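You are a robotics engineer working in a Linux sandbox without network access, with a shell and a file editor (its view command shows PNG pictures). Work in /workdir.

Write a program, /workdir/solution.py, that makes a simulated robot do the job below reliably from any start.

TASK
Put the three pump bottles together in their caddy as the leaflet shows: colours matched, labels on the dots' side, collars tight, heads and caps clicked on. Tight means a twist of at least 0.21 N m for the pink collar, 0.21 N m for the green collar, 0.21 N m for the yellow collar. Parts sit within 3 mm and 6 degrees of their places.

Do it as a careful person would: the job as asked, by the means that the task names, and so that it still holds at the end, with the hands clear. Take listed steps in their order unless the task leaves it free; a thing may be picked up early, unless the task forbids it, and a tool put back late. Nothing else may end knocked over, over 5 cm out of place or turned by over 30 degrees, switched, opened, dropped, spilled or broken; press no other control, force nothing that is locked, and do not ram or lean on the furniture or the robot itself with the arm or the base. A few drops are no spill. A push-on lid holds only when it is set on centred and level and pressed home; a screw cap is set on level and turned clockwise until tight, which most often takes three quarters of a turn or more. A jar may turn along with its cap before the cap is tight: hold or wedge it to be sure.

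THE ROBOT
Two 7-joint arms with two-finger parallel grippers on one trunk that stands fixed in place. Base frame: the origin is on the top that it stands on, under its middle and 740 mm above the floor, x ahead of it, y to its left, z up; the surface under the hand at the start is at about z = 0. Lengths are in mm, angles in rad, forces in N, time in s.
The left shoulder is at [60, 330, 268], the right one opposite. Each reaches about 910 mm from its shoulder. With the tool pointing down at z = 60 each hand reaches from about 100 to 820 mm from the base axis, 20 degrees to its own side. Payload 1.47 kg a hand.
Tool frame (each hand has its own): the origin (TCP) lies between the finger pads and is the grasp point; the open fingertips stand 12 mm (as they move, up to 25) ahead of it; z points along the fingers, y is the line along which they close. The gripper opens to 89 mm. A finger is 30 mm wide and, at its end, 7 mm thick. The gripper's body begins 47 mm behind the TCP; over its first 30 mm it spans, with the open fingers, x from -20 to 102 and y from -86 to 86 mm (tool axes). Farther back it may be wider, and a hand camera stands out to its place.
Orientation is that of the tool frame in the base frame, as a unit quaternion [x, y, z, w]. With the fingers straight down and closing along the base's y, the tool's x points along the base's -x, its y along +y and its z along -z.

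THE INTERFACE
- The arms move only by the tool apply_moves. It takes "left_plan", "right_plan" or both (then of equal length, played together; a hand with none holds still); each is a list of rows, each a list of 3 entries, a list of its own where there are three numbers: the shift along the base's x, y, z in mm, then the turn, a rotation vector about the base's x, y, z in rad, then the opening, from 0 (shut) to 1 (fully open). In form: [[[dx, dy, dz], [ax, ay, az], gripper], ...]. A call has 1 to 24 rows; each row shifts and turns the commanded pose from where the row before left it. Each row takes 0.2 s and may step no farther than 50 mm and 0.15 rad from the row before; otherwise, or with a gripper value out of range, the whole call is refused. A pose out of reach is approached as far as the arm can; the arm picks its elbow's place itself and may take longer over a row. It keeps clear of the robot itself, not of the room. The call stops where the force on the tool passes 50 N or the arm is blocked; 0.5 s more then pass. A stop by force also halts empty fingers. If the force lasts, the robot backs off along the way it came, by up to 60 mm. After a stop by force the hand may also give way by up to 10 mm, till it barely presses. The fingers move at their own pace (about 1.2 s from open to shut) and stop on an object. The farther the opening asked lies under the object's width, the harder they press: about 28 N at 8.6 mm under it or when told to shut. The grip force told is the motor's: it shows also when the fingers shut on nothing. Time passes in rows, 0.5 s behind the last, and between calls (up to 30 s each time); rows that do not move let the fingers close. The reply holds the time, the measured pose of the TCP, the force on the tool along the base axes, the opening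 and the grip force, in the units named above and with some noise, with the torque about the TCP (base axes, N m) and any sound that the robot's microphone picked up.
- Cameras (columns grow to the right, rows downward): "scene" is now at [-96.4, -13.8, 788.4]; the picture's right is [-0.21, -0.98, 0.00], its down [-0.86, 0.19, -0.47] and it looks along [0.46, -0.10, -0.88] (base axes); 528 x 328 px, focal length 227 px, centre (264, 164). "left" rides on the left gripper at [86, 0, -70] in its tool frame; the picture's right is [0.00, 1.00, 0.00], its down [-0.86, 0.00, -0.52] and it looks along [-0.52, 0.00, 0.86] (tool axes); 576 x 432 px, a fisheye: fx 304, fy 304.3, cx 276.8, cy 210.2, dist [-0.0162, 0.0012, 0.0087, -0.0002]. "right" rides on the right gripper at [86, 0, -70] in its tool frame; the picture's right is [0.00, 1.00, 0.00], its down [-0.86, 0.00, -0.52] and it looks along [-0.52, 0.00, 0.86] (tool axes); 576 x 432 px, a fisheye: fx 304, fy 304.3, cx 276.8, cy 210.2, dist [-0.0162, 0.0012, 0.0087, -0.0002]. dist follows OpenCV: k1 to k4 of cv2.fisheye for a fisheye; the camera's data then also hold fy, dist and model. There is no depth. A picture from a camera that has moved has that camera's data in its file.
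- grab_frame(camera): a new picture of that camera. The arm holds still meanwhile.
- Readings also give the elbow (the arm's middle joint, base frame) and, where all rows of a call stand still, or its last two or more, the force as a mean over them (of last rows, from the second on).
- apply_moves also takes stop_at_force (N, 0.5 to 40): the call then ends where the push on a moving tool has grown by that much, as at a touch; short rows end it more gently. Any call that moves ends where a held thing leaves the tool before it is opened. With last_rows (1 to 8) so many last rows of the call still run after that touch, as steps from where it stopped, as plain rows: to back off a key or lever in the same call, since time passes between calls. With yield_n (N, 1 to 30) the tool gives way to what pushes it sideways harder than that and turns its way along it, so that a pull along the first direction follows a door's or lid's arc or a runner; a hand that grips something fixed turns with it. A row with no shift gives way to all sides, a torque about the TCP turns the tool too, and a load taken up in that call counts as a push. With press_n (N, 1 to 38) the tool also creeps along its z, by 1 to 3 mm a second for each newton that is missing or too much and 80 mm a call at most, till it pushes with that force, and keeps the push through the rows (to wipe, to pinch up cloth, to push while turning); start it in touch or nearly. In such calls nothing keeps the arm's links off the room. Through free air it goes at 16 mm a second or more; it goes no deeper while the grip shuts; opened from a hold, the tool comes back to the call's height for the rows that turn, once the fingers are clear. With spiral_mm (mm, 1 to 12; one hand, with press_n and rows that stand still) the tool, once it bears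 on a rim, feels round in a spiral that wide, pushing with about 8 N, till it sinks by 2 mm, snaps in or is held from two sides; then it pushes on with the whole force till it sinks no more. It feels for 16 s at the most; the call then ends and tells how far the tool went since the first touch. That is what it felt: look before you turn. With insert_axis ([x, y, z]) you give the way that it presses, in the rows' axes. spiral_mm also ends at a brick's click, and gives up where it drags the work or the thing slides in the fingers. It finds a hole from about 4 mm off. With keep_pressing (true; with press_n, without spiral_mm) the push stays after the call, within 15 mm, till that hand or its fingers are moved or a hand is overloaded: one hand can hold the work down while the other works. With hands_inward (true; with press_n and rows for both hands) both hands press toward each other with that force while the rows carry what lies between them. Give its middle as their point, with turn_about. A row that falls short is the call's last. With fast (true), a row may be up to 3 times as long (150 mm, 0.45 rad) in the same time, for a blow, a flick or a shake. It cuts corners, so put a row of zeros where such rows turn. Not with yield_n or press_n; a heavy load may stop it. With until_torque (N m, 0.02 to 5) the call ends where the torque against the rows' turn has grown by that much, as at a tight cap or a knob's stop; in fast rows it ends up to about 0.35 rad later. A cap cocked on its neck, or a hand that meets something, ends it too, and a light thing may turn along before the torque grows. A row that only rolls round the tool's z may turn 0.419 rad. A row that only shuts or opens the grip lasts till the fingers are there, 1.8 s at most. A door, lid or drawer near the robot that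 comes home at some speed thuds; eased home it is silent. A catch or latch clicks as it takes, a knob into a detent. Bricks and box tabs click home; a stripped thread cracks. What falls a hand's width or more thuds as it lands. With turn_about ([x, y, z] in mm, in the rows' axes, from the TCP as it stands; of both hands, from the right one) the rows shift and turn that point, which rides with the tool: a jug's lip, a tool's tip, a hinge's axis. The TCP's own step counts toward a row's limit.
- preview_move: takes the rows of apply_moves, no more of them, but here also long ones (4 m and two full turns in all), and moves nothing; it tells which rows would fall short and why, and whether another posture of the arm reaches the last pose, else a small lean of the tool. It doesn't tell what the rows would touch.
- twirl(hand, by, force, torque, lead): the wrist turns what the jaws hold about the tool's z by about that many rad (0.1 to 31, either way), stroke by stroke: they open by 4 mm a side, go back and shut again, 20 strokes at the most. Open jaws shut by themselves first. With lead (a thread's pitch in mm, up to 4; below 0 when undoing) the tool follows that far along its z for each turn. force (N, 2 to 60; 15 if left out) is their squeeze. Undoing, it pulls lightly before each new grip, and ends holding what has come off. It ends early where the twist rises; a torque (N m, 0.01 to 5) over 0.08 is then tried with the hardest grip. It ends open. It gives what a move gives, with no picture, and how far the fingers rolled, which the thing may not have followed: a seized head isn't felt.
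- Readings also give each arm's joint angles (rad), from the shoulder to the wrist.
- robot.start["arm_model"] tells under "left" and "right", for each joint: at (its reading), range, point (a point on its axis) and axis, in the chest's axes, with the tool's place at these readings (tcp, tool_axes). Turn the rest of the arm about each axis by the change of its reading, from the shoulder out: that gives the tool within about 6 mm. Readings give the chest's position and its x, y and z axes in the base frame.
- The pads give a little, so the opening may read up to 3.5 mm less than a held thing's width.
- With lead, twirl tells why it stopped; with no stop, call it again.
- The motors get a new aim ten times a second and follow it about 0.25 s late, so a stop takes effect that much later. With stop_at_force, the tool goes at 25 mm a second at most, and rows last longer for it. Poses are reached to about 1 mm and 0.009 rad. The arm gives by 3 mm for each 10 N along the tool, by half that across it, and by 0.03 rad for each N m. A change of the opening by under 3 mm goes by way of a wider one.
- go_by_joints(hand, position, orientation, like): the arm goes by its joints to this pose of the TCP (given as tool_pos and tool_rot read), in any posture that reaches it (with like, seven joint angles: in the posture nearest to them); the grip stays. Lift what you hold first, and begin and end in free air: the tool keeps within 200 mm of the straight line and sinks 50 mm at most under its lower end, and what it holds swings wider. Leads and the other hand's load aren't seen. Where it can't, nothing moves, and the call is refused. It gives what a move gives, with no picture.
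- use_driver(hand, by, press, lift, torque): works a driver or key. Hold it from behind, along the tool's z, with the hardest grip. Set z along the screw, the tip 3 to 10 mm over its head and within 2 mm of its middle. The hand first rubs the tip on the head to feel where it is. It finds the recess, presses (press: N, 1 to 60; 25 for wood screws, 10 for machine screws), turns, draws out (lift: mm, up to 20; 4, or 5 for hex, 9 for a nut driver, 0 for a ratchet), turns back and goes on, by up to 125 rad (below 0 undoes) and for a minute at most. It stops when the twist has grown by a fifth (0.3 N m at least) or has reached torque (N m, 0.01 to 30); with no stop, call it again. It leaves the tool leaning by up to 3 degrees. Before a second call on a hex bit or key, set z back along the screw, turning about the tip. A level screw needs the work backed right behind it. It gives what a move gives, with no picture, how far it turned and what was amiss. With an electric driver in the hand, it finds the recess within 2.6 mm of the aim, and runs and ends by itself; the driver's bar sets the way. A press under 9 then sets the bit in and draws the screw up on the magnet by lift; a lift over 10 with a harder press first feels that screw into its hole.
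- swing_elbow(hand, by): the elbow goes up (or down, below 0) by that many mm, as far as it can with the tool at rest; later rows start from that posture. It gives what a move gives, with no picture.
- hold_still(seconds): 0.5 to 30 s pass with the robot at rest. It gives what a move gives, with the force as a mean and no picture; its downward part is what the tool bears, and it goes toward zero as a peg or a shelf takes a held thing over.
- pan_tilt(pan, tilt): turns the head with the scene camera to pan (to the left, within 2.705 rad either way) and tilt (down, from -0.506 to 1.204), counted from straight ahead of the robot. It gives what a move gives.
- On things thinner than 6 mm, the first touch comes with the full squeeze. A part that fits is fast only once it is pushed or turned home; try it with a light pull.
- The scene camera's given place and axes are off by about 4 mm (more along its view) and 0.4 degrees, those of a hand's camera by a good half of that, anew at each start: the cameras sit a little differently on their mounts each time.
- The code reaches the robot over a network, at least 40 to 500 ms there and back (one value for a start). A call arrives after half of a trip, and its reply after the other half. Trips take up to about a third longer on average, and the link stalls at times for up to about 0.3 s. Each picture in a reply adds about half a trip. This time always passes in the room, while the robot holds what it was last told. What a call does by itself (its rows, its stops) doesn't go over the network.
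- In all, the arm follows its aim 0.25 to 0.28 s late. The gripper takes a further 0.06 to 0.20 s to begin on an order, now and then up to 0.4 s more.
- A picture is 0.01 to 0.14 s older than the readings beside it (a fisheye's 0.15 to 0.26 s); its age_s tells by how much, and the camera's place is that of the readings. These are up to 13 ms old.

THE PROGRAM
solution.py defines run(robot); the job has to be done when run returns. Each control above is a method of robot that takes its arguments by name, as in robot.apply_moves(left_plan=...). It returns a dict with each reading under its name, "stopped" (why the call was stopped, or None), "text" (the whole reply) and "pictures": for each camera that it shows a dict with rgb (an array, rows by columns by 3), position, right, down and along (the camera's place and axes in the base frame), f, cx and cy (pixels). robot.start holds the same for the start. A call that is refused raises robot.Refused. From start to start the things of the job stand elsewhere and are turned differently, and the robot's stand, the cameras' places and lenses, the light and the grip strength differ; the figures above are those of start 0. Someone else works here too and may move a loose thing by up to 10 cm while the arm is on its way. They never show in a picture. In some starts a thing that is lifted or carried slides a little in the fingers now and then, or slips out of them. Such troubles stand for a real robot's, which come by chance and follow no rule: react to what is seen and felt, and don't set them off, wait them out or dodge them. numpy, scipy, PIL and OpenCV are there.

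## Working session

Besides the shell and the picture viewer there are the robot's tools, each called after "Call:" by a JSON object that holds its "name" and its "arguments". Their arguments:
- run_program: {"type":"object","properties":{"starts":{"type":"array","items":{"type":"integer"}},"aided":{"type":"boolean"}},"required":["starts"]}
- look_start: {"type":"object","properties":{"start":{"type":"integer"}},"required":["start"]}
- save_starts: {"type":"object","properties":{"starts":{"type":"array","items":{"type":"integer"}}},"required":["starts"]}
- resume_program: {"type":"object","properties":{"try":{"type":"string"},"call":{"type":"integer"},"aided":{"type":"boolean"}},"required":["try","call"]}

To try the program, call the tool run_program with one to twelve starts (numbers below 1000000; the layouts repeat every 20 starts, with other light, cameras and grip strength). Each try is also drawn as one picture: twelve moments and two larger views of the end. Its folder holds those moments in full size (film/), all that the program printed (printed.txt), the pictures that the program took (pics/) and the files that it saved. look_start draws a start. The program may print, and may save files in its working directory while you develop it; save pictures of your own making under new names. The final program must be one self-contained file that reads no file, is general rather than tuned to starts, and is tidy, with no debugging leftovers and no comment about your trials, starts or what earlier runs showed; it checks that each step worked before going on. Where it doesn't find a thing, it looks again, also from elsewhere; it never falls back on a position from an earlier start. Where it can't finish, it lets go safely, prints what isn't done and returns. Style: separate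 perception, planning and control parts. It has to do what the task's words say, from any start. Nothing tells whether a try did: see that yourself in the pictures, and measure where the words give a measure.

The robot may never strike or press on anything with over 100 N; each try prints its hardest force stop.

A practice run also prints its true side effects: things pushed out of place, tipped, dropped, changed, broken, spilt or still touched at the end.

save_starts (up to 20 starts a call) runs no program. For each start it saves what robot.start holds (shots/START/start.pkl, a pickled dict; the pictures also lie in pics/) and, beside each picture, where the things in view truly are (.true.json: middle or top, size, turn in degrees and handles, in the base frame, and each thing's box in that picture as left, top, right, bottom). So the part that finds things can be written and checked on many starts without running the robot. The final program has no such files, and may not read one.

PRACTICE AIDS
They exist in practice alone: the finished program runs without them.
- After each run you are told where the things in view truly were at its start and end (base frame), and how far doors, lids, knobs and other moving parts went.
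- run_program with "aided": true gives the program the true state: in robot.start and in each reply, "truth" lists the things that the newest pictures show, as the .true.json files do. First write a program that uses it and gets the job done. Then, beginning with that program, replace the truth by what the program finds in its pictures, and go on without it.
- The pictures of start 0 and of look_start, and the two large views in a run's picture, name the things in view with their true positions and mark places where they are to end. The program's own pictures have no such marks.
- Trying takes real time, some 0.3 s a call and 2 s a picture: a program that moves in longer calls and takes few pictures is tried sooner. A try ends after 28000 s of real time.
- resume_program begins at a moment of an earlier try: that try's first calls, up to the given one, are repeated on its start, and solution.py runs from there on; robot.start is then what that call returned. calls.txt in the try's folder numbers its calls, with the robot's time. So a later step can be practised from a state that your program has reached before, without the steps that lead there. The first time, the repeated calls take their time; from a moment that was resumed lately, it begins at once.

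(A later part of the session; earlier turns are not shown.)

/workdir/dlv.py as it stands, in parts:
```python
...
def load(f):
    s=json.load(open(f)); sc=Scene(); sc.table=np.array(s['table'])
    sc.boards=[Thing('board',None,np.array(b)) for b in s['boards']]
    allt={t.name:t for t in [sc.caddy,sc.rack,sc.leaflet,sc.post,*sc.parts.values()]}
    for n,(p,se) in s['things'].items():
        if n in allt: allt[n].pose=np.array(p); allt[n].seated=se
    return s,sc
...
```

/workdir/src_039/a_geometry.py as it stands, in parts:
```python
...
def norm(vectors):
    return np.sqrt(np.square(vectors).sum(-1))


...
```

Call:
{"name": "run_program", "arguments": {"starts": [301,312,315,310,306,302,304,307,309,313,317,319]}}

```text
start 301: the program ran to its end; ended at 1601 s after 910 calls; force stops 0; side effects: none; picture: runs/039_start301/film.png
truly, at the start (base frame, mm): bottle caddy middle [395.0, 0.0, 20.0], turned -90.0 degrees; pink bottle middle [410.0, 166.0, 61.0], turned 162.0 degrees; pink pump middle [463.0, -360.0, 83.0], turned -90.0 degrees; green bottle middle [583.0, 348.0, 53.0], turned 5.0 degrees; green pump middle [463.0, -220.0, 83.0], turned -90.0 degrees; yellow bottle middle [262.0, 448.0, 53.0], turned -180.0 degrees; yellow pump middle [463.0, -290.0, 83.0], turned -90.0 degrees; pink collar middle [252.0, 16.0, 9.0], turned -23.0 degrees; pink pump head middle [338.0, -331.0, 16.0], turned -174.0 degrees; pink travel cap middle [253.0, -53.0, 32.0], turned 155.0 degrees; green collar middle [180.0, -366.0, 9.0], turned 179.0 degrees; green pump head middle [464.0, -13.0, 8.0], turned -58.0 degrees; green travel cap middle [122.0, 122.0, 32.0], turned 36.0 degrees; yellow collar middle [260.0, -296.0, 17.0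], turned -101.0 degrees; yellow pump head middle [367.0, -287.0, 16.0], turned -118.0 degrees; yellow travel cap middle [194.0, 317.0, 19.0], turned 88.0 degrees
truly, at the end (base frame, mm): bottle caddy middle [395.0, 0.0, 20.0], turned -90.0 degrees; pink bottle middle [395.0, 76.0, 63.0], turned -91.0 degrees; pink pump middle [396.0, 75.0, 82.0], turned -101.0 degrees; green bottle middle [394.0, 0.0, 63.0], turned -90.0 degrees; yellow bottle middle [395.0, -75.0, 63.0], turned -92.0 degrees; yellow pump middle [396.0, -74.0, 82.0], turned -90.0 degrees; pink collar middle [395.0, 76.0, 112.0], turned -38.0 degrees; pink pump head middle [393.0, 75.0, 144.0], turned -91.0 degrees; pink travel cap middle [395.0, 76.0, 126.0], turned 155.0 degrees; green collar middle [394.0, 0.0, 112.0], turned 164.0 degrees; green pump head middle [391.0, 1.0, 144.0], turned -90.0 degrees; green travel cap middle [394.0, 0.0, 126.0], turned 42.0 degrees; yellow collar middle [395.0, -75.0, 112.0], turned -122.0 degrees; yellow pump head middle [393.0, -74.0, 144.0], turned -89.0 degrees; yellow travel cap middle [395.0, -75.0, 126.0], turned 89.0 degrees; bottle leaflet middle [618.0, 16.0, 133.0], turned -88.0 degrees
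All three bottles are put together.

start 312: the program ran to its end; ended at 1711 s after 876 calls; force stops 0; side effects: none; picture: runs/039_start312/film.png
truly, at the start (base frame, mm): bottle caddy middle [387.0, -8.0, 20.0], turned -86.0 degrees; pink bottle middle [204.0, 432.0, 53.0], turned 33.0 degrees; pink pump middle [463.0, -360.0, 83.0], turned -90.0 degrees; green bottle middle [357.0, 208.0, 61.0], turned -69.0 degrees; green pump middle [463.0, -220.0, 83.0], turned -90.0 degrees; yellow bottle middle [425.0, 124.0, 51.0], turned 56.0 degrees; yellow pump middle [463.0, -290.0, 83.0], turned -90.0 degrees; pink collar middle [210.0, -422.0, 9.0], turned 13.0 degrees; pink pump head middle [414.0, -360.0, 16.0], turned -179.0 degrees; pink travel cap middle [377.0, 484.0, 32.0], turned 70.0 degrees; green collar middle [243.0, -96.0, 9.0], turned 81.0 degrees; green pump head middle [255.0, -211.0, 16.0], turned -132.0 degrees; green travel cap middle [267.0, 133.0, 32.0], turned -56.0 degrees; yellow collar middle [469.0, -39.0, 9.0], turned -61.0 degrees; yellow pump head middle [536.0, -287.0, 8.0], turned 115.0 degrees; yellow travel cap middle [219.0, 29.0, 32.0], turned -83.0 degrees
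truly, at the end (base frame, mm): bottle caddy middle [387.0, -8.0, 20.0], turned -86.0 degrees; pink bottle middle [382.0, 67.0, 63.0], turned -86.0 degrees; pink pump middle [382.0, 68.0, 82.0], turned -86.0 degrees; green bottle middle [388.0, -8.0, 63.0], turned -86.0 degrees; yellow bottle middle [392.0, -83.0, 63.0], turned -86.0 degrees; yellow pump middle [392.0, -84.0, 82.0], turned -83.0 degrees; pink collar middle [382.0, 67.0, 112.0], turned -10.0 degrees; pink pump head middle [379.0, 68.0, 144.0], turned -85.0 degrees; pink travel cap middle [382.0, 67.0, 126.0], turned 35.0 degrees; green collar middle [388.0, -8.0, 112.0], turned 71.0 degrees; green pump head middle [384.0, -8.0, 144.0], turned -87.0 degrees; green travel cap middle [388.0, -8.0, 126.0], turned -60.0 degrees; yellow collar middle [392.0, -83.0, 112.0], turned -66.0 degrees; yellow pump head middle [389.0, -84.0, 144.0], turned -86.0 degrees; yellow travel cap middle [392.0, -83.0, 126.0], turned -73.0 degrees; bottle leaflet middle [622.0, 0.0, 133.0], turned -88.0 degrees
All three bottles are put together.

start 315: the program ran to its end; ended at 1508 s after 850 calls; force stops 0; side effects: none; picture: runs/039_start315/film.png
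truly, at the start (base frame, mm): bottle caddy middle [395.0, 0.0, 20.0], turned -90.0 degrees; pink bottle middle [128.0, 426.0, 53.0], turned -38.0 degrees; pink pump middle [463.0, -360.0, 83.0], turned -90.0 degrees; green bottle middle [641.0, 333.0, 53.0], turned -74.0 degrees; green pump middle [463.0, -220.0, 83.0], turned -90.0 degrees; yellow bottle middle [488.0, 320.0, 61.0], turned 162.0 degrees; yellow pump middle [463.0, -290.0, 83.0], turned -90.0 degrees; pink collar middle [183.0, -349.0, 9.0], turned 71.0 degrees; pink pump head middle [208.0, -62.0, 8.0], turned 161.0 degrees; pink travel cap middle [217.0, 121.0, 32.0], turned -92.0 degrees; green collar middle [423.0, -445.0, 9.0], turned -82.0 degrees; green pump head middle [385.0, -187.0, 16.0], turned -101.0 degrees; green travel cap middle [473.0, 120.0, 32.0], turned 104.0 degrees; yellow collar middle [291.0, -49.0, 9.0], turned -139.0 degrees; yellow pump head middle [222.0, -130.0, 8.0], turned 138.0 degrees; yellow travel cap middle [299.0, 114.0, 32.0], turned 19.0 degrees
truly, at the end (base frame, mm): bottle caddy middle [395.0, 0.0, 20.0], turned -90.0 degrees; pink bottle middle [396.0, 76.0, 63.0], turned -90.0 degrees; pink pump middle [395.0, 75.0, 82.0], turned -87.0 degrees; green bottle middle [395.0, 0.0, 63.0], turned -91.0 degrees; green pump middle [396.0, 0.0, 82.0], turned -92.0 degrees; yellow bottle middle [394.0, -75.0, 63.0], turned -92.0 degrees; yellow pump middle [395.0, -75.0, 82.0], turned -87.0 degrees; pink collar middle [396.0, 76.0, 112.0], turned 144.0 degrees; pink pump head middle [392.0, 75.0, 144.0], turned -90.0 degrees; pink travel cap middle [396.0, 76.0, 126.0], turned -93.0 degrees; green collar middle [395.0, 0.0, 112.0], turned -93.0 degrees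; green pump head middle [393.0, 1.0, 144.0], turned -91.0 degrees; green travel cap middle [395.0, 0.0, 126.0], turned 79.0 degrees; yellow collar middle [394.0, -75.0, 112.0], turned -178.0 degrees; yellow pump head middle [392.0, -75.0, 144.0], turned -92.0 degrees; yellow travel cap middle [394.0, -75.0, 126.0], turned 26.0 degrees
Setback with the pink cap: it is no longer where it was.
All three bottles are put together.

start 310: the program ran to its end; ended at 2042 s after 1064 calls; force stops 0; side effects: none; picture: runs/039_start310/film.png
truly, at the start (base frame, mm): bottle caddy middle [191.0, -149.0, 20.0], turned -109.0 degrees; pink bottle middle [138.0, 254.0, 53.0], turned 46.0 degrees; pink pump middle [413.0, -510.0, 83.0], turned -90.0 degrees; green bottle middle [343.0, -88.0, 53.0], turned -73.0 degrees; green pump middle [413.0, -370.0, 83.0], turned -90.0 degrees; yellow bottle middle [544.0, 286.0, 53.0], turned -35.0 degrees; yellow pump middle [413.0, -440.0, 83.0], turned -90.0 degrees; pink collar middle [450.0, -632.0, 9.0], turned 36.0 degrees; pink travel cap middle [280.0, 357.0, 32.0], turned -61.0 degrees; green collar middle [255.0, -618.0, 9.0], turned 42.0 degrees; green pump head middle [192.0, -307.0, 8.0], turned 77.0 degrees; green travel cap middle [209.0, 85.0, 40.0], turned 87.0 degrees; yellow collar middle [487.0, -403.0, 9.0], turned 114.0 degrees; yellow pump head middle [192.0, -345.0, 8.0], turned -98.0 degrees; yellow travel cap middle [418.0, -111.0, 32.0], turned 50.0 degrees; bottle leaflet middle [560.0, -150.0, 133.0], turned -90.0 degrees
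truly, at the end (base frame, mm): bottle caddy middle [191.0, -149.0, 20.0], turned -109.0 degrees; pink bottle middle [215.0, -78.0, 63.0], turned -109.0 degrees; green bottle middle [191.0, -149.0, 63.0], turned -109.0 degrees; green pump middle [191.0, -148.0, 82.0], turned -91.0 degrees; yellow bottle middle [166.0, -220.0, 63.0], turned -108.0 degrees; yellow pump middle [167.0, -220.0, 82.0], turned -90.0 degrees; pink collar middle [215.0, -78.0, 112.0], turned 13.0 degrees; pink pump head middle [213.0, -77.0, 144.0], turned -110.0 degrees; pink travel cap middle [215.0, -78.0, 126.0], turned -70.0 degrees; green collar middle [191.0, -149.0, 112.0], turned 17.0 degrees; green pump head middle [188.0, -147.0, 144.0], turned -109.0 degrees; green travel cap middle [191.0, -149.0, 126.0], turned 93.0 degrees; yellow collar middle [166.0, -220.0, 112.0], turned 72.0 degrees; yellow pump head middle [164.0, -219.0, 144.0], turned -108.0 degrees; yellow travel cap middle [166.0, -220.0, 126.0], turned 81.0 degrees; bottle leaflet middle [560.0, -150.0, 133.0], turned -90.0 degrees
All three bottles are put together.

start 306: the program ran to its end; ended at 1772 s after 938 calls; force stops 0; side effects: none; picture: runs/039_start306/film.png
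truly, at the start (base frame, mm): bottle caddy middle [423.0, -2.0, 20.0], turned -111.0 degrees; pink bottle middle [185.0, 419.0, 53.0], turned -143.0 degrees; pink pump middle [435.0, -364.0, 83.0], turned -98.0 degrees; green bottle middle [556.0, 367.0, 23.0], turned -4.0 degrees; green pump middle [454.0, -226.0, 83.0], turned -98.0 degrees; yellow bottle middle [385.0, 232.0, 61.0], turned -29.0 degrees; yellow pump middle [444.0, -295.0, 83.0], turned -98.0 degrees; pink collar middle [525.0, -285.0, 9.0], turned -96.0 degrees; pink pump head middle [575.0, -258.0, 8.0], turned -107.0 degrees; pink travel cap middle [251.0, 206.0, 40.0], turned -42.0 degrees; green collar middle [376.0, -470.0, 9.0], turned 171.0 degrees; green pump head middle [279.0, -416.0, 8.0], turned -5.0 degrees; green travel cap middle [395.0, 349.0, 40.0], turned 1.0 degrees; yellow collar middle [243.0, 21.0, 9.0], turned 83.0 degrees; yellow pump head middle [274.0, -81.0, 8.0], turned 176.0 degrees; yellow travel cap middle [416.0, 475.0, 19.0], turned -98.0 degrees
truly, at the end (base frame, mm): bottle caddy middle [423.0, -2.0, 20.0], turned -111.0 degrees; pink bottle middle [451.0, 68.0, 63.0], turned -111.0 degrees; pink pump middle [450.0, 69.0, 82.0], turned -92.0 degrees; green bottle middle [424.0, -2.0, 63.0], turned -111.0 degrees; yellow bottle middle [397.0, -72.0, 63.0], turned -111.0 degrees; yellow pump middle [397.0, -71.0, 82.0], turned -105.0 degrees; pink collar middle [451.0, 68.0, 112.0], turned -113.0 degrees; pink pump head middle [448.0, 70.0, 144.0], turned -111.0 degrees; pink travel cap middle [451.0, 68.0, 126.0], turned -20.0 degrees; green collar middle [424.0, -2.0, 112.0], turned 159.0 degrees; green travel cap middle [424.0, -2.0, 126.0], turned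 9.0 degrees; yellow collar middle [397.0, -72.0, 112.0], turned 48.0 degrees; yellow pump head middle [394.0, -70.0, 144.0], turned -111.0 degrees; yellow travel cap middle [397.0, -72.0, 126.0], turned -93.0 degrees; bottle leaflet middle [620.0, 6.0, 133.0], turned -88.0 degrees; pump board middle [357.0, -283.0, 58.0], turned -98.0 degrees
All three bottles are put together.

start 302: the program ran to its end; ended at 1676 s after 918 calls; force stops 0; side effects: none; picture: runs/039_start302/film.png
truly, at the start (base frame, mm): bottle caddy middle [305.0, 9.0, 20.0], turned -101.0 degrees; pink bottle middle [328.0, 178.0, 61.0], turned 59.0 degrees; pink pump middle [340.0, -362.0, 83.0], turned -91.0 degrees; green bottle middle [209.0, 308.0, 61.0], turned 110.0 degrees; green pump middle [344.0, -222.0, 83.0], turned -91.0 degrees; yellow bottle middle [69.0, 157.0, 53.0], turned -167.0 degrees; yellow pump middle [342.0, -292.0, 83.0], turned -91.0 degrees; pink collar middle [455.0, -357.0, 9.0], turned 120.0 degrees; pink pump head middle [247.0, -368.0, 16.0], turned -25.0 degrees; pink travel cap middle [293.0, 486.0, 32.0], turned 177.0 degrees; green collar middle [130.0, -33.0, 9.0], turned -174.0 degrees; green pump head middle [188.0, 23.0, 8.0], turned 108.0 degrees; green travel cap middle [173.0, 118.0, 32.0], turned -6.0 degrees; yellow collar middle [387.0, -462.0, 9.0], turned 53.0 degrees; yellow pump head middle [216.0, -232.0, 16.0], turned -15.0 degrees; yellow travel cap middle [442.0, 383.0, 19.0], turned -84.0 degrees
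truly, at the end (base frame, mm): bottle caddy middle [305.0, 9.0, 20.0], turned -101.0 degrees; pink bottle middle [320.0, 83.0, 63.0], turned -101.0 degrees; pink pump middle [320.0, 83.0, 82.0], turned -83.0 degrees; green bottle middle [305.0, 10.0, 63.0], turned -101.0 degrees; yellow bottle middle [290.0, -64.0, 63.0], turned -100.0 degrees; yellow pump middle [290.0, -64.0, 82.0], turned -82.0 degrees; pink collar middle [320.0, 83.0, 112.0], turned 111.0 degrees; pink pump head middle [317.0, 83.0, 144.0], turned -101.0 degrees; pink travel cap middle [320.0, 83.0, 126.0], turned 169.0 degrees; green collar middle [305.0, 10.0, 112.0], turned 174.0 degrees; green pump head middle [302.0, 11.0, 144.0], turned -102.0 degrees; green travel cap middle [305.0, 10.0, 126.0], turned 7.0 degrees; yellow collar middle [290.0, -64.0, 112.0], turned 49.0 degrees; yellow pump head middle [287.0, -63.0, 144.0], turned -101.0 degrees; yellow travel cap middle [290.0, -64.0, 126.0], turned -23.0 degrees; bottle leaflet middle [515.0, -18.0, 133.0], turned -91.0 degrees
Setback with the green bottle: there is no clear way to carry it.
Setback with the pink collar: it is no longer where it was.
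All three bottles are put together.

start 304: the program ran to its end; ended at 1885 s after 988 calls; force stops 0; side effects: none; picture: runs/039_start304/film.png
truly, at the start (base frame, mm): bottle caddy middle [350.0, -21.0, 20.0], turned -133.0 degrees; pink bottle middle [608.0, 368.0, 53.0], turned -87.0 degrees; pink pump middle [463.0, -360.0, 83.0], turned -90.0 degrees; green bottle middle [169.0, 270.0, 23.0], turned -75.0 degrees; green pump middle [463.0, -220.0, 83.0], turned -90.0 degrees; yellow bottle middle [183.0, 144.0, 53.0], turned -179.0 degrees; yellow pump middle [463.0, -290.0, 83.0], turned -90.0 degrees; pink collar middle [518.0, -333.0, 9.0], turned -53.0 degrees; pink pump head middle [436.0, -453.0, 8.0], turned -141.0 degrees; pink travel cap middle [280.0, 389.0, 40.0], turned -3.0 degrees; green collar middle [176.0, -213.0, 9.0], turned -56.0 degrees; green pump head middle [487.0, -25.0, 8.0], turned 3.0 degrees; green travel cap middle [421.0, 141.0, 32.0], turned 45.0 degrees; yellow collar middle [342.0, -189.0, 17.0], turned 103.0 degrees; yellow pump head middle [391.0, -248.0, 16.0], turned 80.0 degrees; yellow travel cap middle [370.0, 426.0, 40.0], turned -61.0 degrees
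truly, at the end (base frame, mm): bottle caddy middle [350.0, -21.0, 20.0], turned -134.0 degrees; pink bottle middle [401.0, 33.0, 63.0], turned -134.0 degrees; pink pump middle [401.0, 33.0, 82.0], turned -67.0 degrees; green bottle middle [350.0, -22.0, 63.0], turned -134.0 degrees; green pump middle [350.0, -23.0, 82.0], turned -87.0 degrees; yellow bottle middle [299.0, -75.0, 63.0], turned -134.0 degrees; yellow pump middle [299.0, -75.0, 82.0], turned -97.0 degrees; pink collar middle [401.0, 33.0, 112.0], turned -63.0 degrees; pink pump head middle [399.0, 35.0, 144.0], turned -133.0 degrees; pink travel cap middle [401.0, 33.0, 126.0], turned -56.0 degrees; green collar middle [350.0, -22.0, 112.0], turned -56.0 degrees; green pump head middle [347.0, -20.0, 144.0], turned -133.0 degrees; green travel cap middle [350.0, -22.0, 126.0], turned 8.0 degrees; yellow collar middle [299.0, -75.0, 112.0], turned 91.0 degrees; yellow pump head middle [297.0, -73.0, 144.0], turned -132.0 degrees; yellow travel cap middle [299.0, -75.0, 126.0], turned -66.0 degrees
Setback with the green collar: there is no clear way to carry it.
All three bottles are put together.

start 307: the program ran to its end; ended at 1645 s after 946 calls; force stops 0; side effects: none; picture: runs/039_start307/film.png
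truly, at the start (base frame, mm): bottle caddy middle [361.0, -33.0, 20.0], turned -91.0 degrees; pink bottle middle [199.0, 332.0, 23.0], turned 79.0 degrees; pink pump middle [463.0, -410.0, 83.0], turned -90.0 degrees; green bottle middle [464.0, -128.0, 53.0], turned 169.0 degrees; green pump middle [463.0, -270.0, 83.0], turned -90.0 degrees; yellow bottle middle [642.0, 254.0, 53.0], turned -33.0 degrees; yellow pump middle [463.0, -340.0, 83.0], turned -90.0 degrees; pink collar middle [77.0, -173.0, 9.0], turned 98.0 degrees; pink pump head middle [526.0, -295.0, 8.0], turned 139.0 degrees; pink travel cap middle [250.0, -43.0, 32.0], turned -177.0 degrees; green collar middle [315.0, -387.0, 17.0], turned 178.0 degrees; green pump head middle [162.0, -206.0, 8.0], turned -119.0 degrees; green travel cap middle [330.0, 357.0, 40.0], turned -109.0 degrees; yellow collar middle [203.0, -507.0, 9.0], turned -159.0 degrees; yellow pump head middle [219.0, -139.0, 8.0], turned -145.0 degrees; yellow travel cap middle [189.0, 106.0, 32.0], turned -110.0 degrees
truly, at the end (base frame, mm): bottle caddy middle [360.0, -33.0, 20.0], turned -92.0 degrees; pink bottle middle [363.0, 42.0, 63.0], turned -91.0 degrees; pink pump middle [363.0, 43.0, 82.0], turned -87.0 degrees; green bottle middle [360.0, -33.0, 63.0], turned -92.0 degrees; yellow bottle middle [359.0, -109.0, 63.0], turned -91.0 degrees; yellow pump middle [359.0, -108.0, 82.0], turned -96.0 degrees; pink collar middle [363.0, 42.0, 112.0], turned 132.0 degrees; pink pump head middle [360.0, 43.0, 144.0], turned -91.0 degrees; pink travel cap middle [363.0, 42.0, 126.0], turned -172.0 degrees; green collar middle [360.0, -33.0, 112.0], turned 175.0 degrees; green pump head middle [357.0, -33.0, 144.0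], turned -91.0 degrees; green travel cap middle [360.0, -33.0, 126.0], turned -108.0 degrees; yellow collar middle [359.0, -109.0, 112.0], turned -166.0 degrees; yellow pump head middle [356.0, -108.0, 144.0], turned -92.0 degrees; yellow travel cap middle [359.0, -109.0, 126.0], turned -109.0 degrees; bottle leaflet middle [612.0, -22.0, 133.0], turned -90.0 degrees
All three bottles are put together.

start 309: the program ran to its end; ended at 1605 s after 884 calls; force stops 0; side effects: none; picture: runs/039_start309/film.png
truly, at the start (base frame, mm): bottle caddy middle [416.0, 3.0, 20.0], turned 81.0 degrees; pink bottle middle [165.0, 96.0, 53.0], turned 159.0 degrees; pink pump middle [455.0, -381.0, 83.0], turned -91.0 degrees; green bottle middle [421.0, 331.0, 61.0], turned 59.0 degrees; green pump middle [456.0, -241.0, 83.0], turned -91.0 degrees; yellow bottle middle [579.0, 372.0, 23.0], turned -11.0 degrees; yellow pump middle [456.0, -311.0, 83.0], turned -91.0 degrees; pink collar middle [340.0, -289.0, 17.0], turned 180.0 degrees; pink pump head middle [225.0, 40.0, 8.0], turned -179.0 degrees; pink travel cap middle [315.0, 21.0, 32.0], turned -127.0 degrees; green collar middle [281.0, -260.0, 17.0], turned 94.0 degrees; green travel cap middle [286.0, 345.0, 40.0], turned 21.0 degrees; yellow collar middle [200.0, -255.0, 9.0], turned -42.0 degrees; yellow pump head middle [621.0, -270.0, 8.0], turned 122.0 degrees; yellow travel cap middle [406.0, 493.0, 32.0], turned 115.0 degrees; bottle leaflet middle [617.0, 8.0, 133.0], turned -92.0 degrees
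truly, at the end (base frame, mm): bottle caddy middle [416.0, 3.0, 20.0], turned 81.0 degrees; pink bottle middle [405.0, -72.0, 63.0], turned 81.0 degrees; pink pump middle [405.0, -72.0, 82.0], turned -101.0 degrees; green bottle middle [416.0, 2.0, 63.0], turned 81.0 degrees; green pump middle [416.0, 3.0, 82.0], turned -94.0 degrees; yellow bottle middle [428.0, 77.0, 63.0], turned 81.0 degrees; yellow pump middle [428.0, 77.0, 82.0], turned -88.0 degrees; pink collar middle [405.0, -72.0, 112.0], turned 178.0 degrees; pink pump head middle [408.0, -73.0, 144.0], turned 82.0 degrees; pink travel cap middle [405.0, -72.0, 126.0], turned -122.0 degrees; green collar middle [416.0, 2.0, 112.0], turned 86.0 degrees; green pump head middle [419.0, 2.0, 144.0], turned 80.0 degrees; green travel cap middle [416.0, 2.0, 126.0], turned 31.0 degrees; yellow collar middle [428.0, 77.0, 112.0], turned -49.0 degrees; yellow pump head middle [431.0, 76.0, 144.0], turned 82.0 degrees; yellow travel cap middle [428.0, 77.0, 126.0], turned 109.0 degrees
Setback with the yellow bottle: it is no longer where it was.
All three bottles are put together.

start 313: the program ran to its end; ended at 1727 s after 921 calls; force stops 0; side effects: none; picture: runs/039_start313/film.png
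truly, at the start (base frame, mm): bottle caddy middle [206.0, -54.0, 20.0], turned 20.0 degrees; pink bottle middle [419.0, 286.0, 61.0], turned 69.0 degrees; pink pump middle [356.0, -472.0, 83.0], turned -98.0 degrees; green bottle middle [358.0, 374.0, 23.0], turned -16.0 degrees; green pump middle [376.0, -333.0, 83.0], turned -98.0 degrees; yellow bottle middle [519.0, 218.0, 53.0], turned -118.0 degrees; yellow pump middle [366.0, -402.0, 83.0], turned -98.0 degrees; pink collar middle [280.0, -445.0, 17.0], turned 37.0 degrees; pink pump head middle [495.0, -428.0, 8.0], turned -151.0 degrees; pink travel cap middle [405.0, -44.0, 32.0], turned 129.0 degrees; green collar middle [220.0, -245.0, 14.0], turned 52.0 degrees; green pump head middle [266.0, -321.0, 16.0], turned -123.0 degrees; green travel cap middle [71.0, 136.0, 32.0], turned 151.0 degrees; yellow collar middle [322.0, -184.0, 9.0], turned -125.0 degrees; yellow pump head middle [368.0, -281.0, 16.0], turned -170.0 degrees; yellow travel cap middle [147.0, 144.0, 32.0], turned -11.0 degrees
truly, at the end (base frame, mm): bottle caddy middle [206.0, -54.0, 20.0], turned 20.0 degrees; pink bottle middle [136.0, -79.0, 63.0], turned 19.0 degrees; pink pump middle [136.0, -78.0, 82.0], turned -75.0 degrees; green bottle middle [207.0, -54.0, 63.0], turned 20.0 degrees; yellow bottle middle [277.0, -29.0, 63.0], turned 19.0 degrees; pink collar middle [136.0, -79.0, 112.0], turned 32.0 degrees; pink pump head middle [137.0, -81.0, 144.0], turned 19.0 degrees; pink travel cap middle [136.0, -79.0, 126.0], turned 124.0 degrees; green collar middle [207.0, -54.0, 112.0], turned 25.0 degrees; green pump head middle [209.0, -56.0, 144.0], turned 20.0 degrees; green travel cap middle [207.0, -54.0, 126.0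], turned 143.0 degrees; yellow collar middle [277.0, -29.0, 112.0], turned -143.0 degrees; yellow pump head middle [279.0, -32.0, 144.0], turned 21.0 degrees; yellow travel cap middle [277.0, -29.0, 126.0], turned -29.0 degrees; bottle leaflet middle [572.0, -84.0, 133.0], turned -89.0 degrees; bottle board middle [325.0, 190.0, 4.0], turned -90.0 degrees
All three bottles are put together.

start 317: the program ran to its end; ended at 1760 s after 1031 calls; force stops 0; side effects: none; picture: runs/039_start317/film.png
truly, at the start (base frame, mm): bottle caddy middle [323.0, -61.0, 20.0], turned -139.0 degrees; pink bottle middle [485.0, 337.0, 53.0], turned 109.0 degrees; pink pump middle [413.0, -410.0, 83.0], turned -90.0 degrees; green bottle middle [352.0, 450.0, 23.0], turned 89.0 degrees; green pump middle [413.0, -270.0, 83.0], turned -90.0 degrees; yellow bottle middle [316.0, 54.0, 23.0], turned 79.0 degrees; yellow pump middle [413.0, -340.0, 83.0], turned -90.0 degrees; pink collar middle [242.0, -257.0, 17.0], turned 53.0 degrees; pink pump head middle [136.0, -249.0, 8.0], turned -157.0 degrees; pink travel cap middle [99.0, 23.0, 32.0], turned 125.0 degrees; green collar middle [276.0, -544.0, 9.0], turned -173.0 degrees; green pump head middle [568.0, -368.0, 8.0], turned 179.0 degrees; green travel cap middle [242.0, 83.0, 32.0], turned 7.0 degrees; yellow collar middle [317.0, -343.0, 17.0], turned -71.0 degrees; yellow pump head middle [312.0, -272.0, 16.0], turned -144.0 degrees; yellow travel cap middle [561.0, 215.0, 32.0], turned 127.0 degrees
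truly, at the end (base frame, mm): bottle caddy middle [323.0, -61.0, 20.0], turned -140.0 degrees; pink bottle middle [380.0, -12.0, 63.0], turned -140.0 degrees; pink pump middle [381.0, -12.0, 82.0], turned -90.0 degrees; green bottle middle [323.0, -60.0, 63.0], turned -140.0 degrees; green pump middle [324.0, -59.0, 82.0], turned -90.0 degrees; yellow bottle middle [266.0, -109.0, 63.0], turned -140.0 degrees; yellow pump middle [267.0, -109.0, 82.0], turned -91.0 degrees; pink collar middle [380.0, -12.0, 112.0], turned 40.0 degrees; pink pump head middle [379.0, -10.0, 144.0], turned -139.0 degrees; pink travel cap middle [380.0, -12.0, 126.0], turned 121.0 degrees; green collar middle [323.0, -60.0, 112.0], turned 179.0 degrees; green pump head middle [322.0, -57.0, 144.0], turned -140.0 degrees; green travel cap middle [323.0, -60.0, 126.0], turned 19.0 degrees; yellow collar middle [266.0, -109.0, 112.0], turned -69.0 degrees; yellow pump head middle [265.0, -107.0, 144.0], turned -138.0 degrees; yellow travel cap middle [266.0, -109.0, 126.0], turned 85.0 degrees
Setback with the green bottle: it slipped out of the fingers.
Setback with the green bottle: there is no clear way to carry it.
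Setback with the yellow bottle: it is no longer where it was.
All three bottles are put together.

start 319: the program ran to its end; ended at 1701 s after 910 calls; force stops 0; side effects: none; picture: runs/039_start319/film.png
truly, at the start (base frame, mm): bottle caddy middle [367.0, -158.0, 20.0], turned 167.0 degrees; pink bottle middle [537.0, 209.0, 53.0], turned 42.0 degrees; pink pump middle [463.0, -560.0, 83.0], turned -90.0 degrees; green bottle middle [227.0, 244.0, 53.0], turned 143.0 degrees; green pump middle [463.0, -420.0, 83.0], turned -90.0 degrees; yellow bottle middle [200.0, 89.0, 53.0], turned 24.0 degrees; yellow pump middle [463.0, -490.0, 83.0], turned -90.0 degrees; pink collar middle [404.0, -281.0, 9.0], turned 66.0 degrees; pink pump head middle [306.0, -285.0, 8.0], turned -2.0 degrees; pink travel cap middle [569.0, 86.0, 32.0], turned 155.0 degrees; green collar middle [415.0, -414.0, 17.0], turned -47.0 degrees; green pump head middle [102.0, -449.0, 8.0], turned -28.0 degrees; green travel cap middle [249.0, -52.0, 32.0], turned -29.0 degrees; yellow collar middle [334.0, -358.0, 15.0], turned 11.0 degrees; yellow pump head middle [363.0, -644.0, 8.0], turned 77.0 degrees; yellow travel cap middle [292.0, 137.0, 40.0], turned -46.0 degrees
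truly, at the end (base frame, mm): bottle caddy middle [367.0, -158.0, 20.0], turned 167.0 degrees; pink bottle middle [440.0, -175.0, 63.0], turned 166.0 degrees; green bottle middle [368.0, -158.0, 63.0], turned 167.0 degrees; green pump middle [368.0, -158.0, 82.0], turned -96.0 degrees; yellow bottle middle [294.0, -141.0, 63.0], turned 168.0 degrees; yellow pump middle [294.0, -141.0, 82.0], turned -87.0 degrees; pink collar middle [440.0, -175.0, 112.0], turned 51.0 degrees; pink pump head middle [441.0, -173.0, 144.0], turned 168.0 degrees; pink travel cap middle [440.0, -175.0, 126.0], turned 154.0 degrees; green collar middle [368.0, -158.0, 112.0], turned -64.0 degrees; green pump head middle [369.0, -155.0, 144.0], turned 167.0 degrees; green travel cap middle [368.0, -158.0, 126.0], turned -25.0 degrees; yellow collar middle [294.0, -141.0, 112.0], turned 11.0 degrees; yellow pump head middle [295.0, -138.0, 144.0], turned 168.0 degrees; yellow travel cap middle [294.0, -141.0, 126.0], turned -34.0 degrees; pump board middle [374.0, -489.0, 58.0], turned -90.0 degrees
Setback with the pink collar: it is no longer where it was.
All three bottles are put together.
```

```bash
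cd /workdir; cmp solution.py final_039.py && echo "solution.py is final_039"; ls runs | tail -14; ls runs/039_start317; for d in runs/039_*; do echo "$d: $(tail -1 $d/printed.txt)"; done; grep -n "TIGHT\|until_torque\|torque" solution.py | head -30
```

```text
solution.py is final_039
037_start261
038_start261
039_start301
039_start302
039_start304
039_start306
039_start307
039_start309
039_start310
039_start312
039_start313
039_start315
039_start317
039_start319
calls.txt
film
film.png
pics
printed.txt
solution.py
runs/039_start301: All three bottles are put together.
runs/039_start302: All three bottles are put together.
runs/039_start304: All three bottles are put together.
runs/039_start306: All three bottles are put together.
runs/039_start307: All three bottles are put together.
runs/039_start309: All three bottles are put together.
runs/039_start310: All three bottles are put together.
runs/039_start312: All three bottles are put together.
runs/039_start313: All three bottles are put together.
runs/039_start315: All three bottles are put together.
runs/039_start317: All three bottles are put together.
runs/039_start319: All three bottles are put together.
1370:TRAVEL_GAP, TIGHT_GAP = 14.0, 2.0
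1594:            for leg, gap in zip(legs, (min(end_gap - 1, TIGHT_GAP), TRAVEL_GAP, min(end_gap - 1, 8))):
1821:            if gap < TIGHT_GAP or not space.reaches(end, open_hand):
1824:            cramped = sum(space.gap(turned(end, Z * roll, end[:3, 3]), open_hand) < TIGHT_GAP for roll in strokes)
1843:            if step == 0 or space.trace(joints, [start], load.body, TIGHT_GAP) is not None:
1889:                if gap > TIGHT_GAP:
1891:                if gap > TIGHT_GAP:
2389:            stopped = rig.call("twirl", hand=hand, by=2 * TAU, force=15.0, torque=COLLAR_TORQUE, lead=COLLAR_PITCH)
2391:            if "torque asked for" in str(stopped):
2439:            self.rig.steps(hand, [(np.zeros(3), Z * angle / count)] * count, until_torque=0.15)
```

View /workdir/runs/039_start317/film.png

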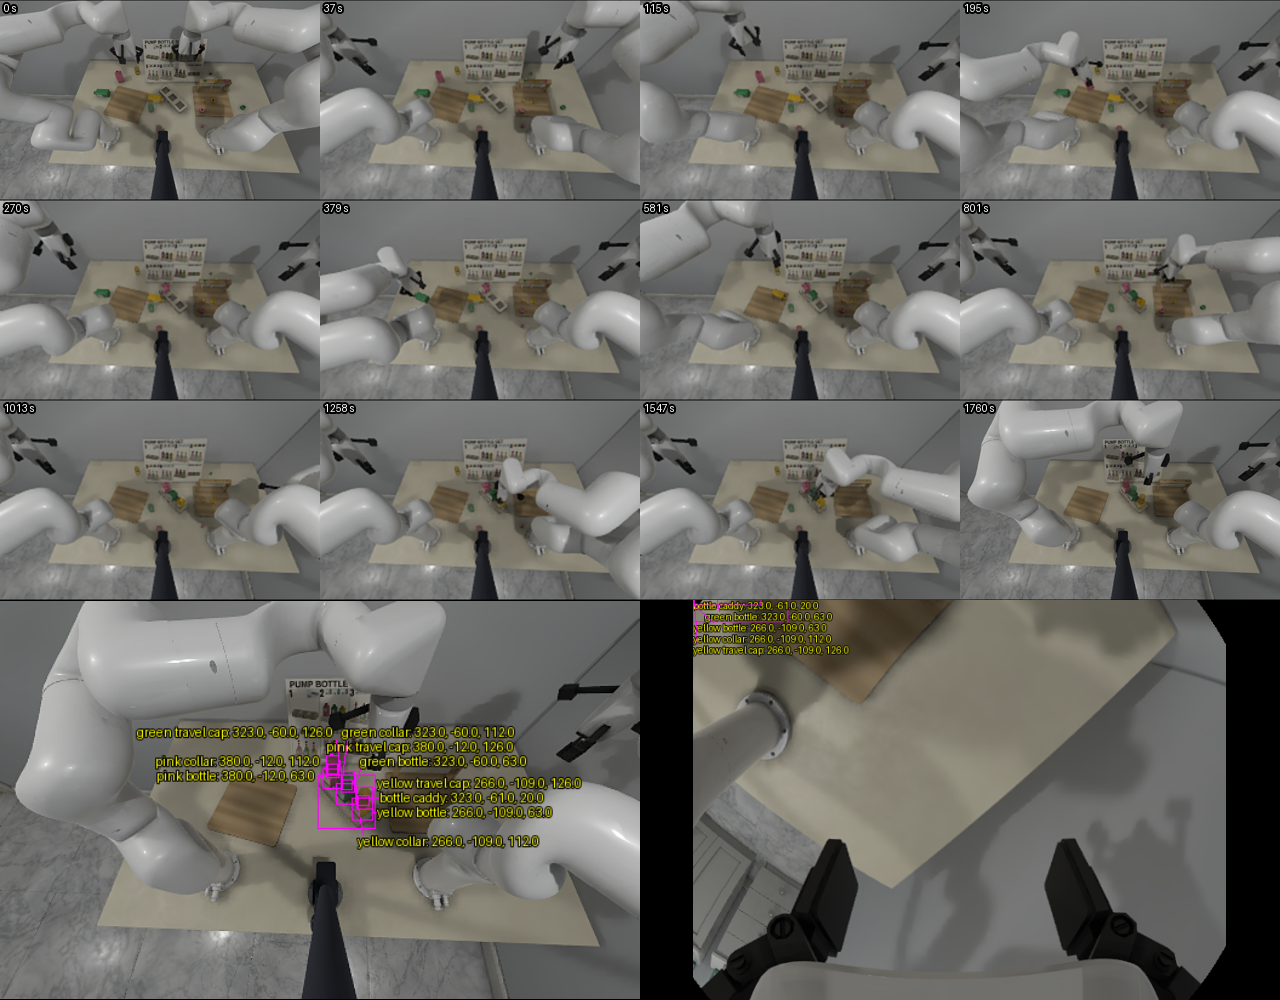

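View /workdir/runs/039_start306/film.png

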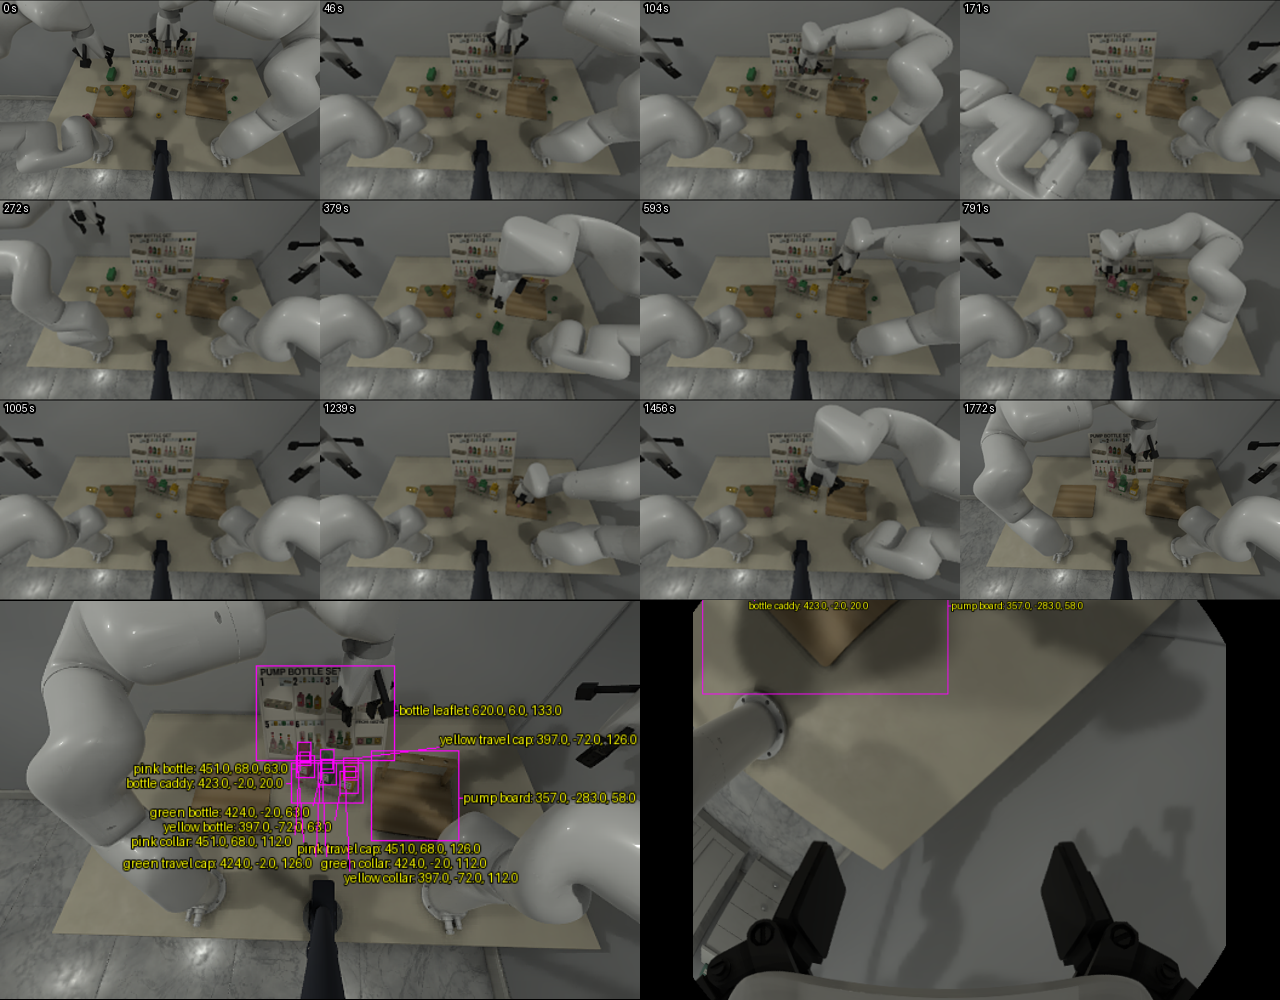

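```bash
cd /workdir; cat z2.py; grep -n "COLLAR_TORQUE" solution.py | head -3; sed -n 2378,2400p solution.py; ls runs/039_start306/pics | grep png | tail -8; ls runs/039_start317/film; cat runs/039_start317/printed.txt
```

```text
import json,glob,os,sys,numpy as np,cv2
from PIL import Image, ImageDraw
run=sys.argv[1]; P=np.array(eval(sys.argv[2]),float); first=int(sys.argv[3])
fs=sorted(glob.glob(f'runs/{run}/pics/*.json'),key=lambda f:int(os.path.basename(f).split('_')[0]))
tiles=[]
for f in fs:
    n=int(os.path.basename(f).split('_')[0])
    if n<first or 'scene' in f or 'true' in f: continue
    d=json.load(open(f)); R=np.array([d['right'],d['down'],d['along']]); q=R@(P-np.array(d['position']))
    r=np.linalg.norm(q)
    if q[2]<=0 or r>float(sys.argv[4]): continue
    th=np.arctan2(np.hypot(q[0],q[1]),q[2]); u=d['cx']+d['f']*th*q[0]/np.hypot(q[0],q[1]); v=d['cy']+d['f']*th*q[1]/np.hypot(q[0],q[1])
    if not(30<u<540 and 30<v<400): continue
    h=int(d['f']*float(sys.argv[5])/r)
    im=Image.open(f[:-5]+'.png').convert('RGB').crop((int(u)-h,int(v)-h,int(u)+h,int(v)+h)).resize((240,240),Image.BICUBIC)
    im=Image.fromarray(np.clip(np.array(im)*1.6,0,255).astype('uint8'))
    ImageDraw.Draw(im).text((2,2),str(n),fill='yellow'); tiles.append(im)
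tiles=tiles[-25:]
W=5; out=Image.new('RGB',(240*W,240*((len(tiles)+W-1)//W)))
for i,t in enumerate(tiles): out.paste(t,(240*(i%W),240*(i//W)))
out.save('v/z2.png'); print(len(tiles))
2105:COLLAR_TORQUE, COLLAR_PITCH = 0.3, 3.0
2389:            stopped = rig.call("twirl", hand=hand, by=2 * TAU, force=15.0, torque=COLLAR_TORQUE, lead=COLLAR_PITCH)
        return rig.snapped and abs(height) < 1.5

    def screw_on(self, tool):
        """Turns the collar down its thread till the twist is well over what counts as tight.

        A collar that jams at once or never gets tight is undone again. Tells whether it is tight.
        """
        rig, hand = self.rig, self.load.hand
        rig.rest(hand, 4, press_n=6.0)
        rolled = 0.0
        for _ in range(4):
            stopped = rig.call("twirl", hand=hand, by=2 * TAU, force=15.0, torque=COLLAR_TORQUE, lead=COLLAR_PITCH)
            rolled += rig.reading["fingers rolled"]
            if "torque asked for" in str(stopped):
                if rolled > 1.5 * TAU:
                    return True
                break
            rig.feel(hand, make_pose(tool[:3, 3] + Z * 2.5, rig.tool(hand)[:3, :3]), 5.0)
        rig.call("twirl", hand=hand, by=-min(rolled + TAU, 4 * TAU), force=40.0, lead=-COLLAR_PITCH)
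        rig.grip(hand, 0)
        return False

    def fasten(self, tool):
959_left.png
964_left.png
967_left.png
972_left.png
978_left.png
981_left.png
984_left.png
987_left.png
00_0s.png
01_37s.png
02_115s.png
03_195s.png
04_270s.png
05_379s.png
06_581s.png
07_801s.png
08_1013s.png
09_1258s.png
10_1547s.png
11_1760s.png
Setback with the green bottle: it slipped out of the fingers.
Setback with the green bottle: there is no clear way to carry it.
Setback with the yellow bottle: it is no longer where it was.
All three bottles are put together.
```

```bash
cd /workdir; python3 - <<'E'
import glob,json,cv2,numpy as np
def crops(run,p,first,maxd,half,n):
    out=[]
    for f in sorted(glob.glob(run+'/pics/*_[lr]*.png'),key=lambda f:int(f.split('/')[-1].split('_')[0])):
        k=int(f.split('/')[-1].split('_')[0])
        if k<first: continue
        c=json.load(open(f[:-3]+'json')); R=np.array([c['right'],c['down'],c['along']]); q=R@(np.array(p,float)-c['position'])
        d=np.linalg.norm(q)
        if d>maxd or q[2]<=0: continue
        K=np.array([[c['f'],0,c['cx']],[0,c.get('fy',c['f']),c['cy']],[0,0,1.]])
        uv=cv2.fisheye.projectPoints(q.reshape(1,1,3),np.zeros(3),np.zeros(3),K,np.array(c['dist'],float))[0].ravel()
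        im=cv2.imread(f)
        if not(20<uv[0]<556 and 20<uv[1]<412): continue
        s=int(2*half*c['f']/d); t=cv2.resize(cv2.getRectSubPix(im,(s,s),tuple(map(float,uv))),(300,300),interpolation=cv2.INTER_CUBIC)
        t=np.clip(t*1.4,0,255).astype(np.uint8); cv2.putText(t,str(k),(3,16),0,.6,(0,255,255)); out.append(t)
    return out[-n:]
o=crops('runs/039_start306',[424,-2,135],700,330,45,12)
while len(o)%4: o.append(np.zeros((300,300,3),np.uint8))
cv2.imwrite('v/end306.png',np.vstack([np.hstack(o[i:i+4]) for i in range(0,len(o),4)]))
E
```

```text
(no output)
```

View /workdir/v/end306.png

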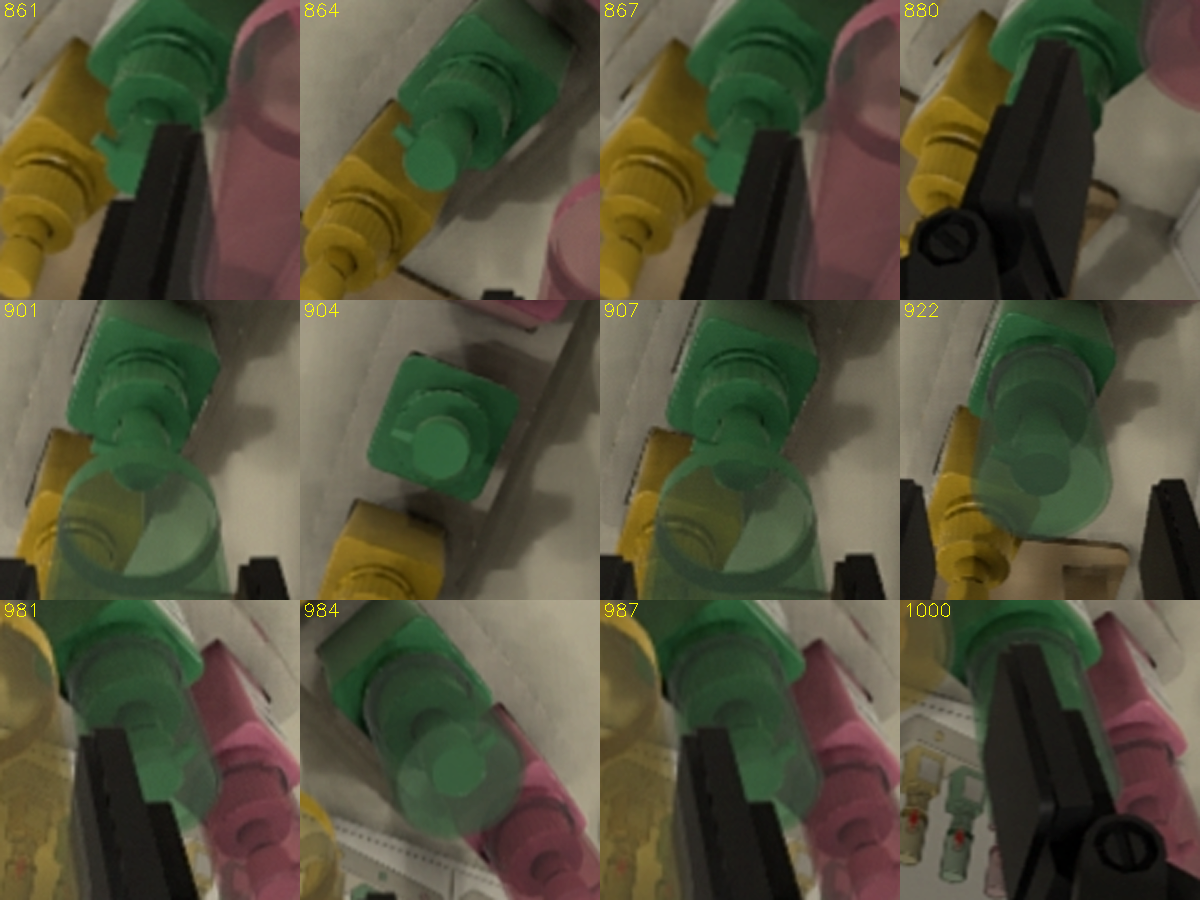

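```bash
cd /workdir; cmp solution.py runs/039_start319/solution.py && echo identical; grep -n "^import\|^from" solution.py; grep -n "print(" solution.py; grep -nic "truth\|debug\|imwrite\|pickle\|trial" solution.py
```

```text
identical
6:import contextlib
7:import copy
8:import functools
9:import heapq
10:import itertools
11:import math
12:from collections import namedtuple
14:import cv2
15:import numpy as np
16:from scipy import ndimage
17:from scipy.spatial.transform import Rotation
2628:            print(f"Setback with the {part.name}: {str(setback).split(' (')[0]}.")
2685:            print(f"Not done: the {part.name}: {self.troubles.get(part, 'an earlier step is not done')}.")
2687:            print(f"Perhaps not done: the {part.name}: {doubt}.")
2689:            print("All three bottles are put together.")
2699:        print(f"Stopped: {setback}.")
23
```

```bash
cd /workdir; grep -nio "\w*\(truth\|debug\|imwrite\|pickle\|trial\)\w*" solution.py | cut -d: -f2 | sort | uniq -c; grep -ni "truth\|debug\|imwrite\|pickle\|trial" solution.py | head -24
```

```text
     21 trial
      2 trial_rotations
      3 trials
696:def trial_rotations(kind):
724:    trials = [[(rotation, support - ((shape.vertices - shape.middle) @ rotation[2]).min())
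725:               for rotation in group for support in supports(rotation)] for group in trial_rotations(thing.kind)]
726:    heights = [height for group in trials for _, height in group]
734:    for group in filter(None, trials):
1210:        trial = part.at(part.pose)
1211:        trial.since = first
1212:        views = self.views_of(trial)
1213:        if sum(edges.expected for edges in self.edges(trial, views, 2)) < 25:
1215:        self.refine(trial, (7, 5, 3, 2))
1216:        quality = self.quality(trial, views)
1218:            return all(norm(np.cross(trial.middle - part.middle, unit(view.eye - part.middle))) < 4 for view in views)
1233:                trial = other.at(None)
1234:                trial.since = first
1235:                if self.find(trial, other.middle).quality > GOOD_FIT and norm(trial.middle - other.middle) < 130:
1236:                    other.pose, other.since = trial.pose, first
1321:        trial = part.at(seat)
1323:        self.fit([(trial, views, Prior(seat, np.eye(3), [0.4, 0.4, 6, 0.03, 0.03, spin]))], (12, 8, 5, 3, 2, 2))
1324:        if self.quality(trial, views) < FAIR_FIT:
1326:        shift, rotation = difference(trial.pose, seat)
1341:            trial = part.at(turned(shifted(anchor, along * slide), tool[:3, 1] * dangle, to_outer(tool, Z * 15)))
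1342:            self.fit([(trial, [view], Prior(trial.pose, axes, [across, 0.3, lengthwise, 0.006, swing, spin]))], reaches)
1343:            return self.quality(trial, [view]), trial
```

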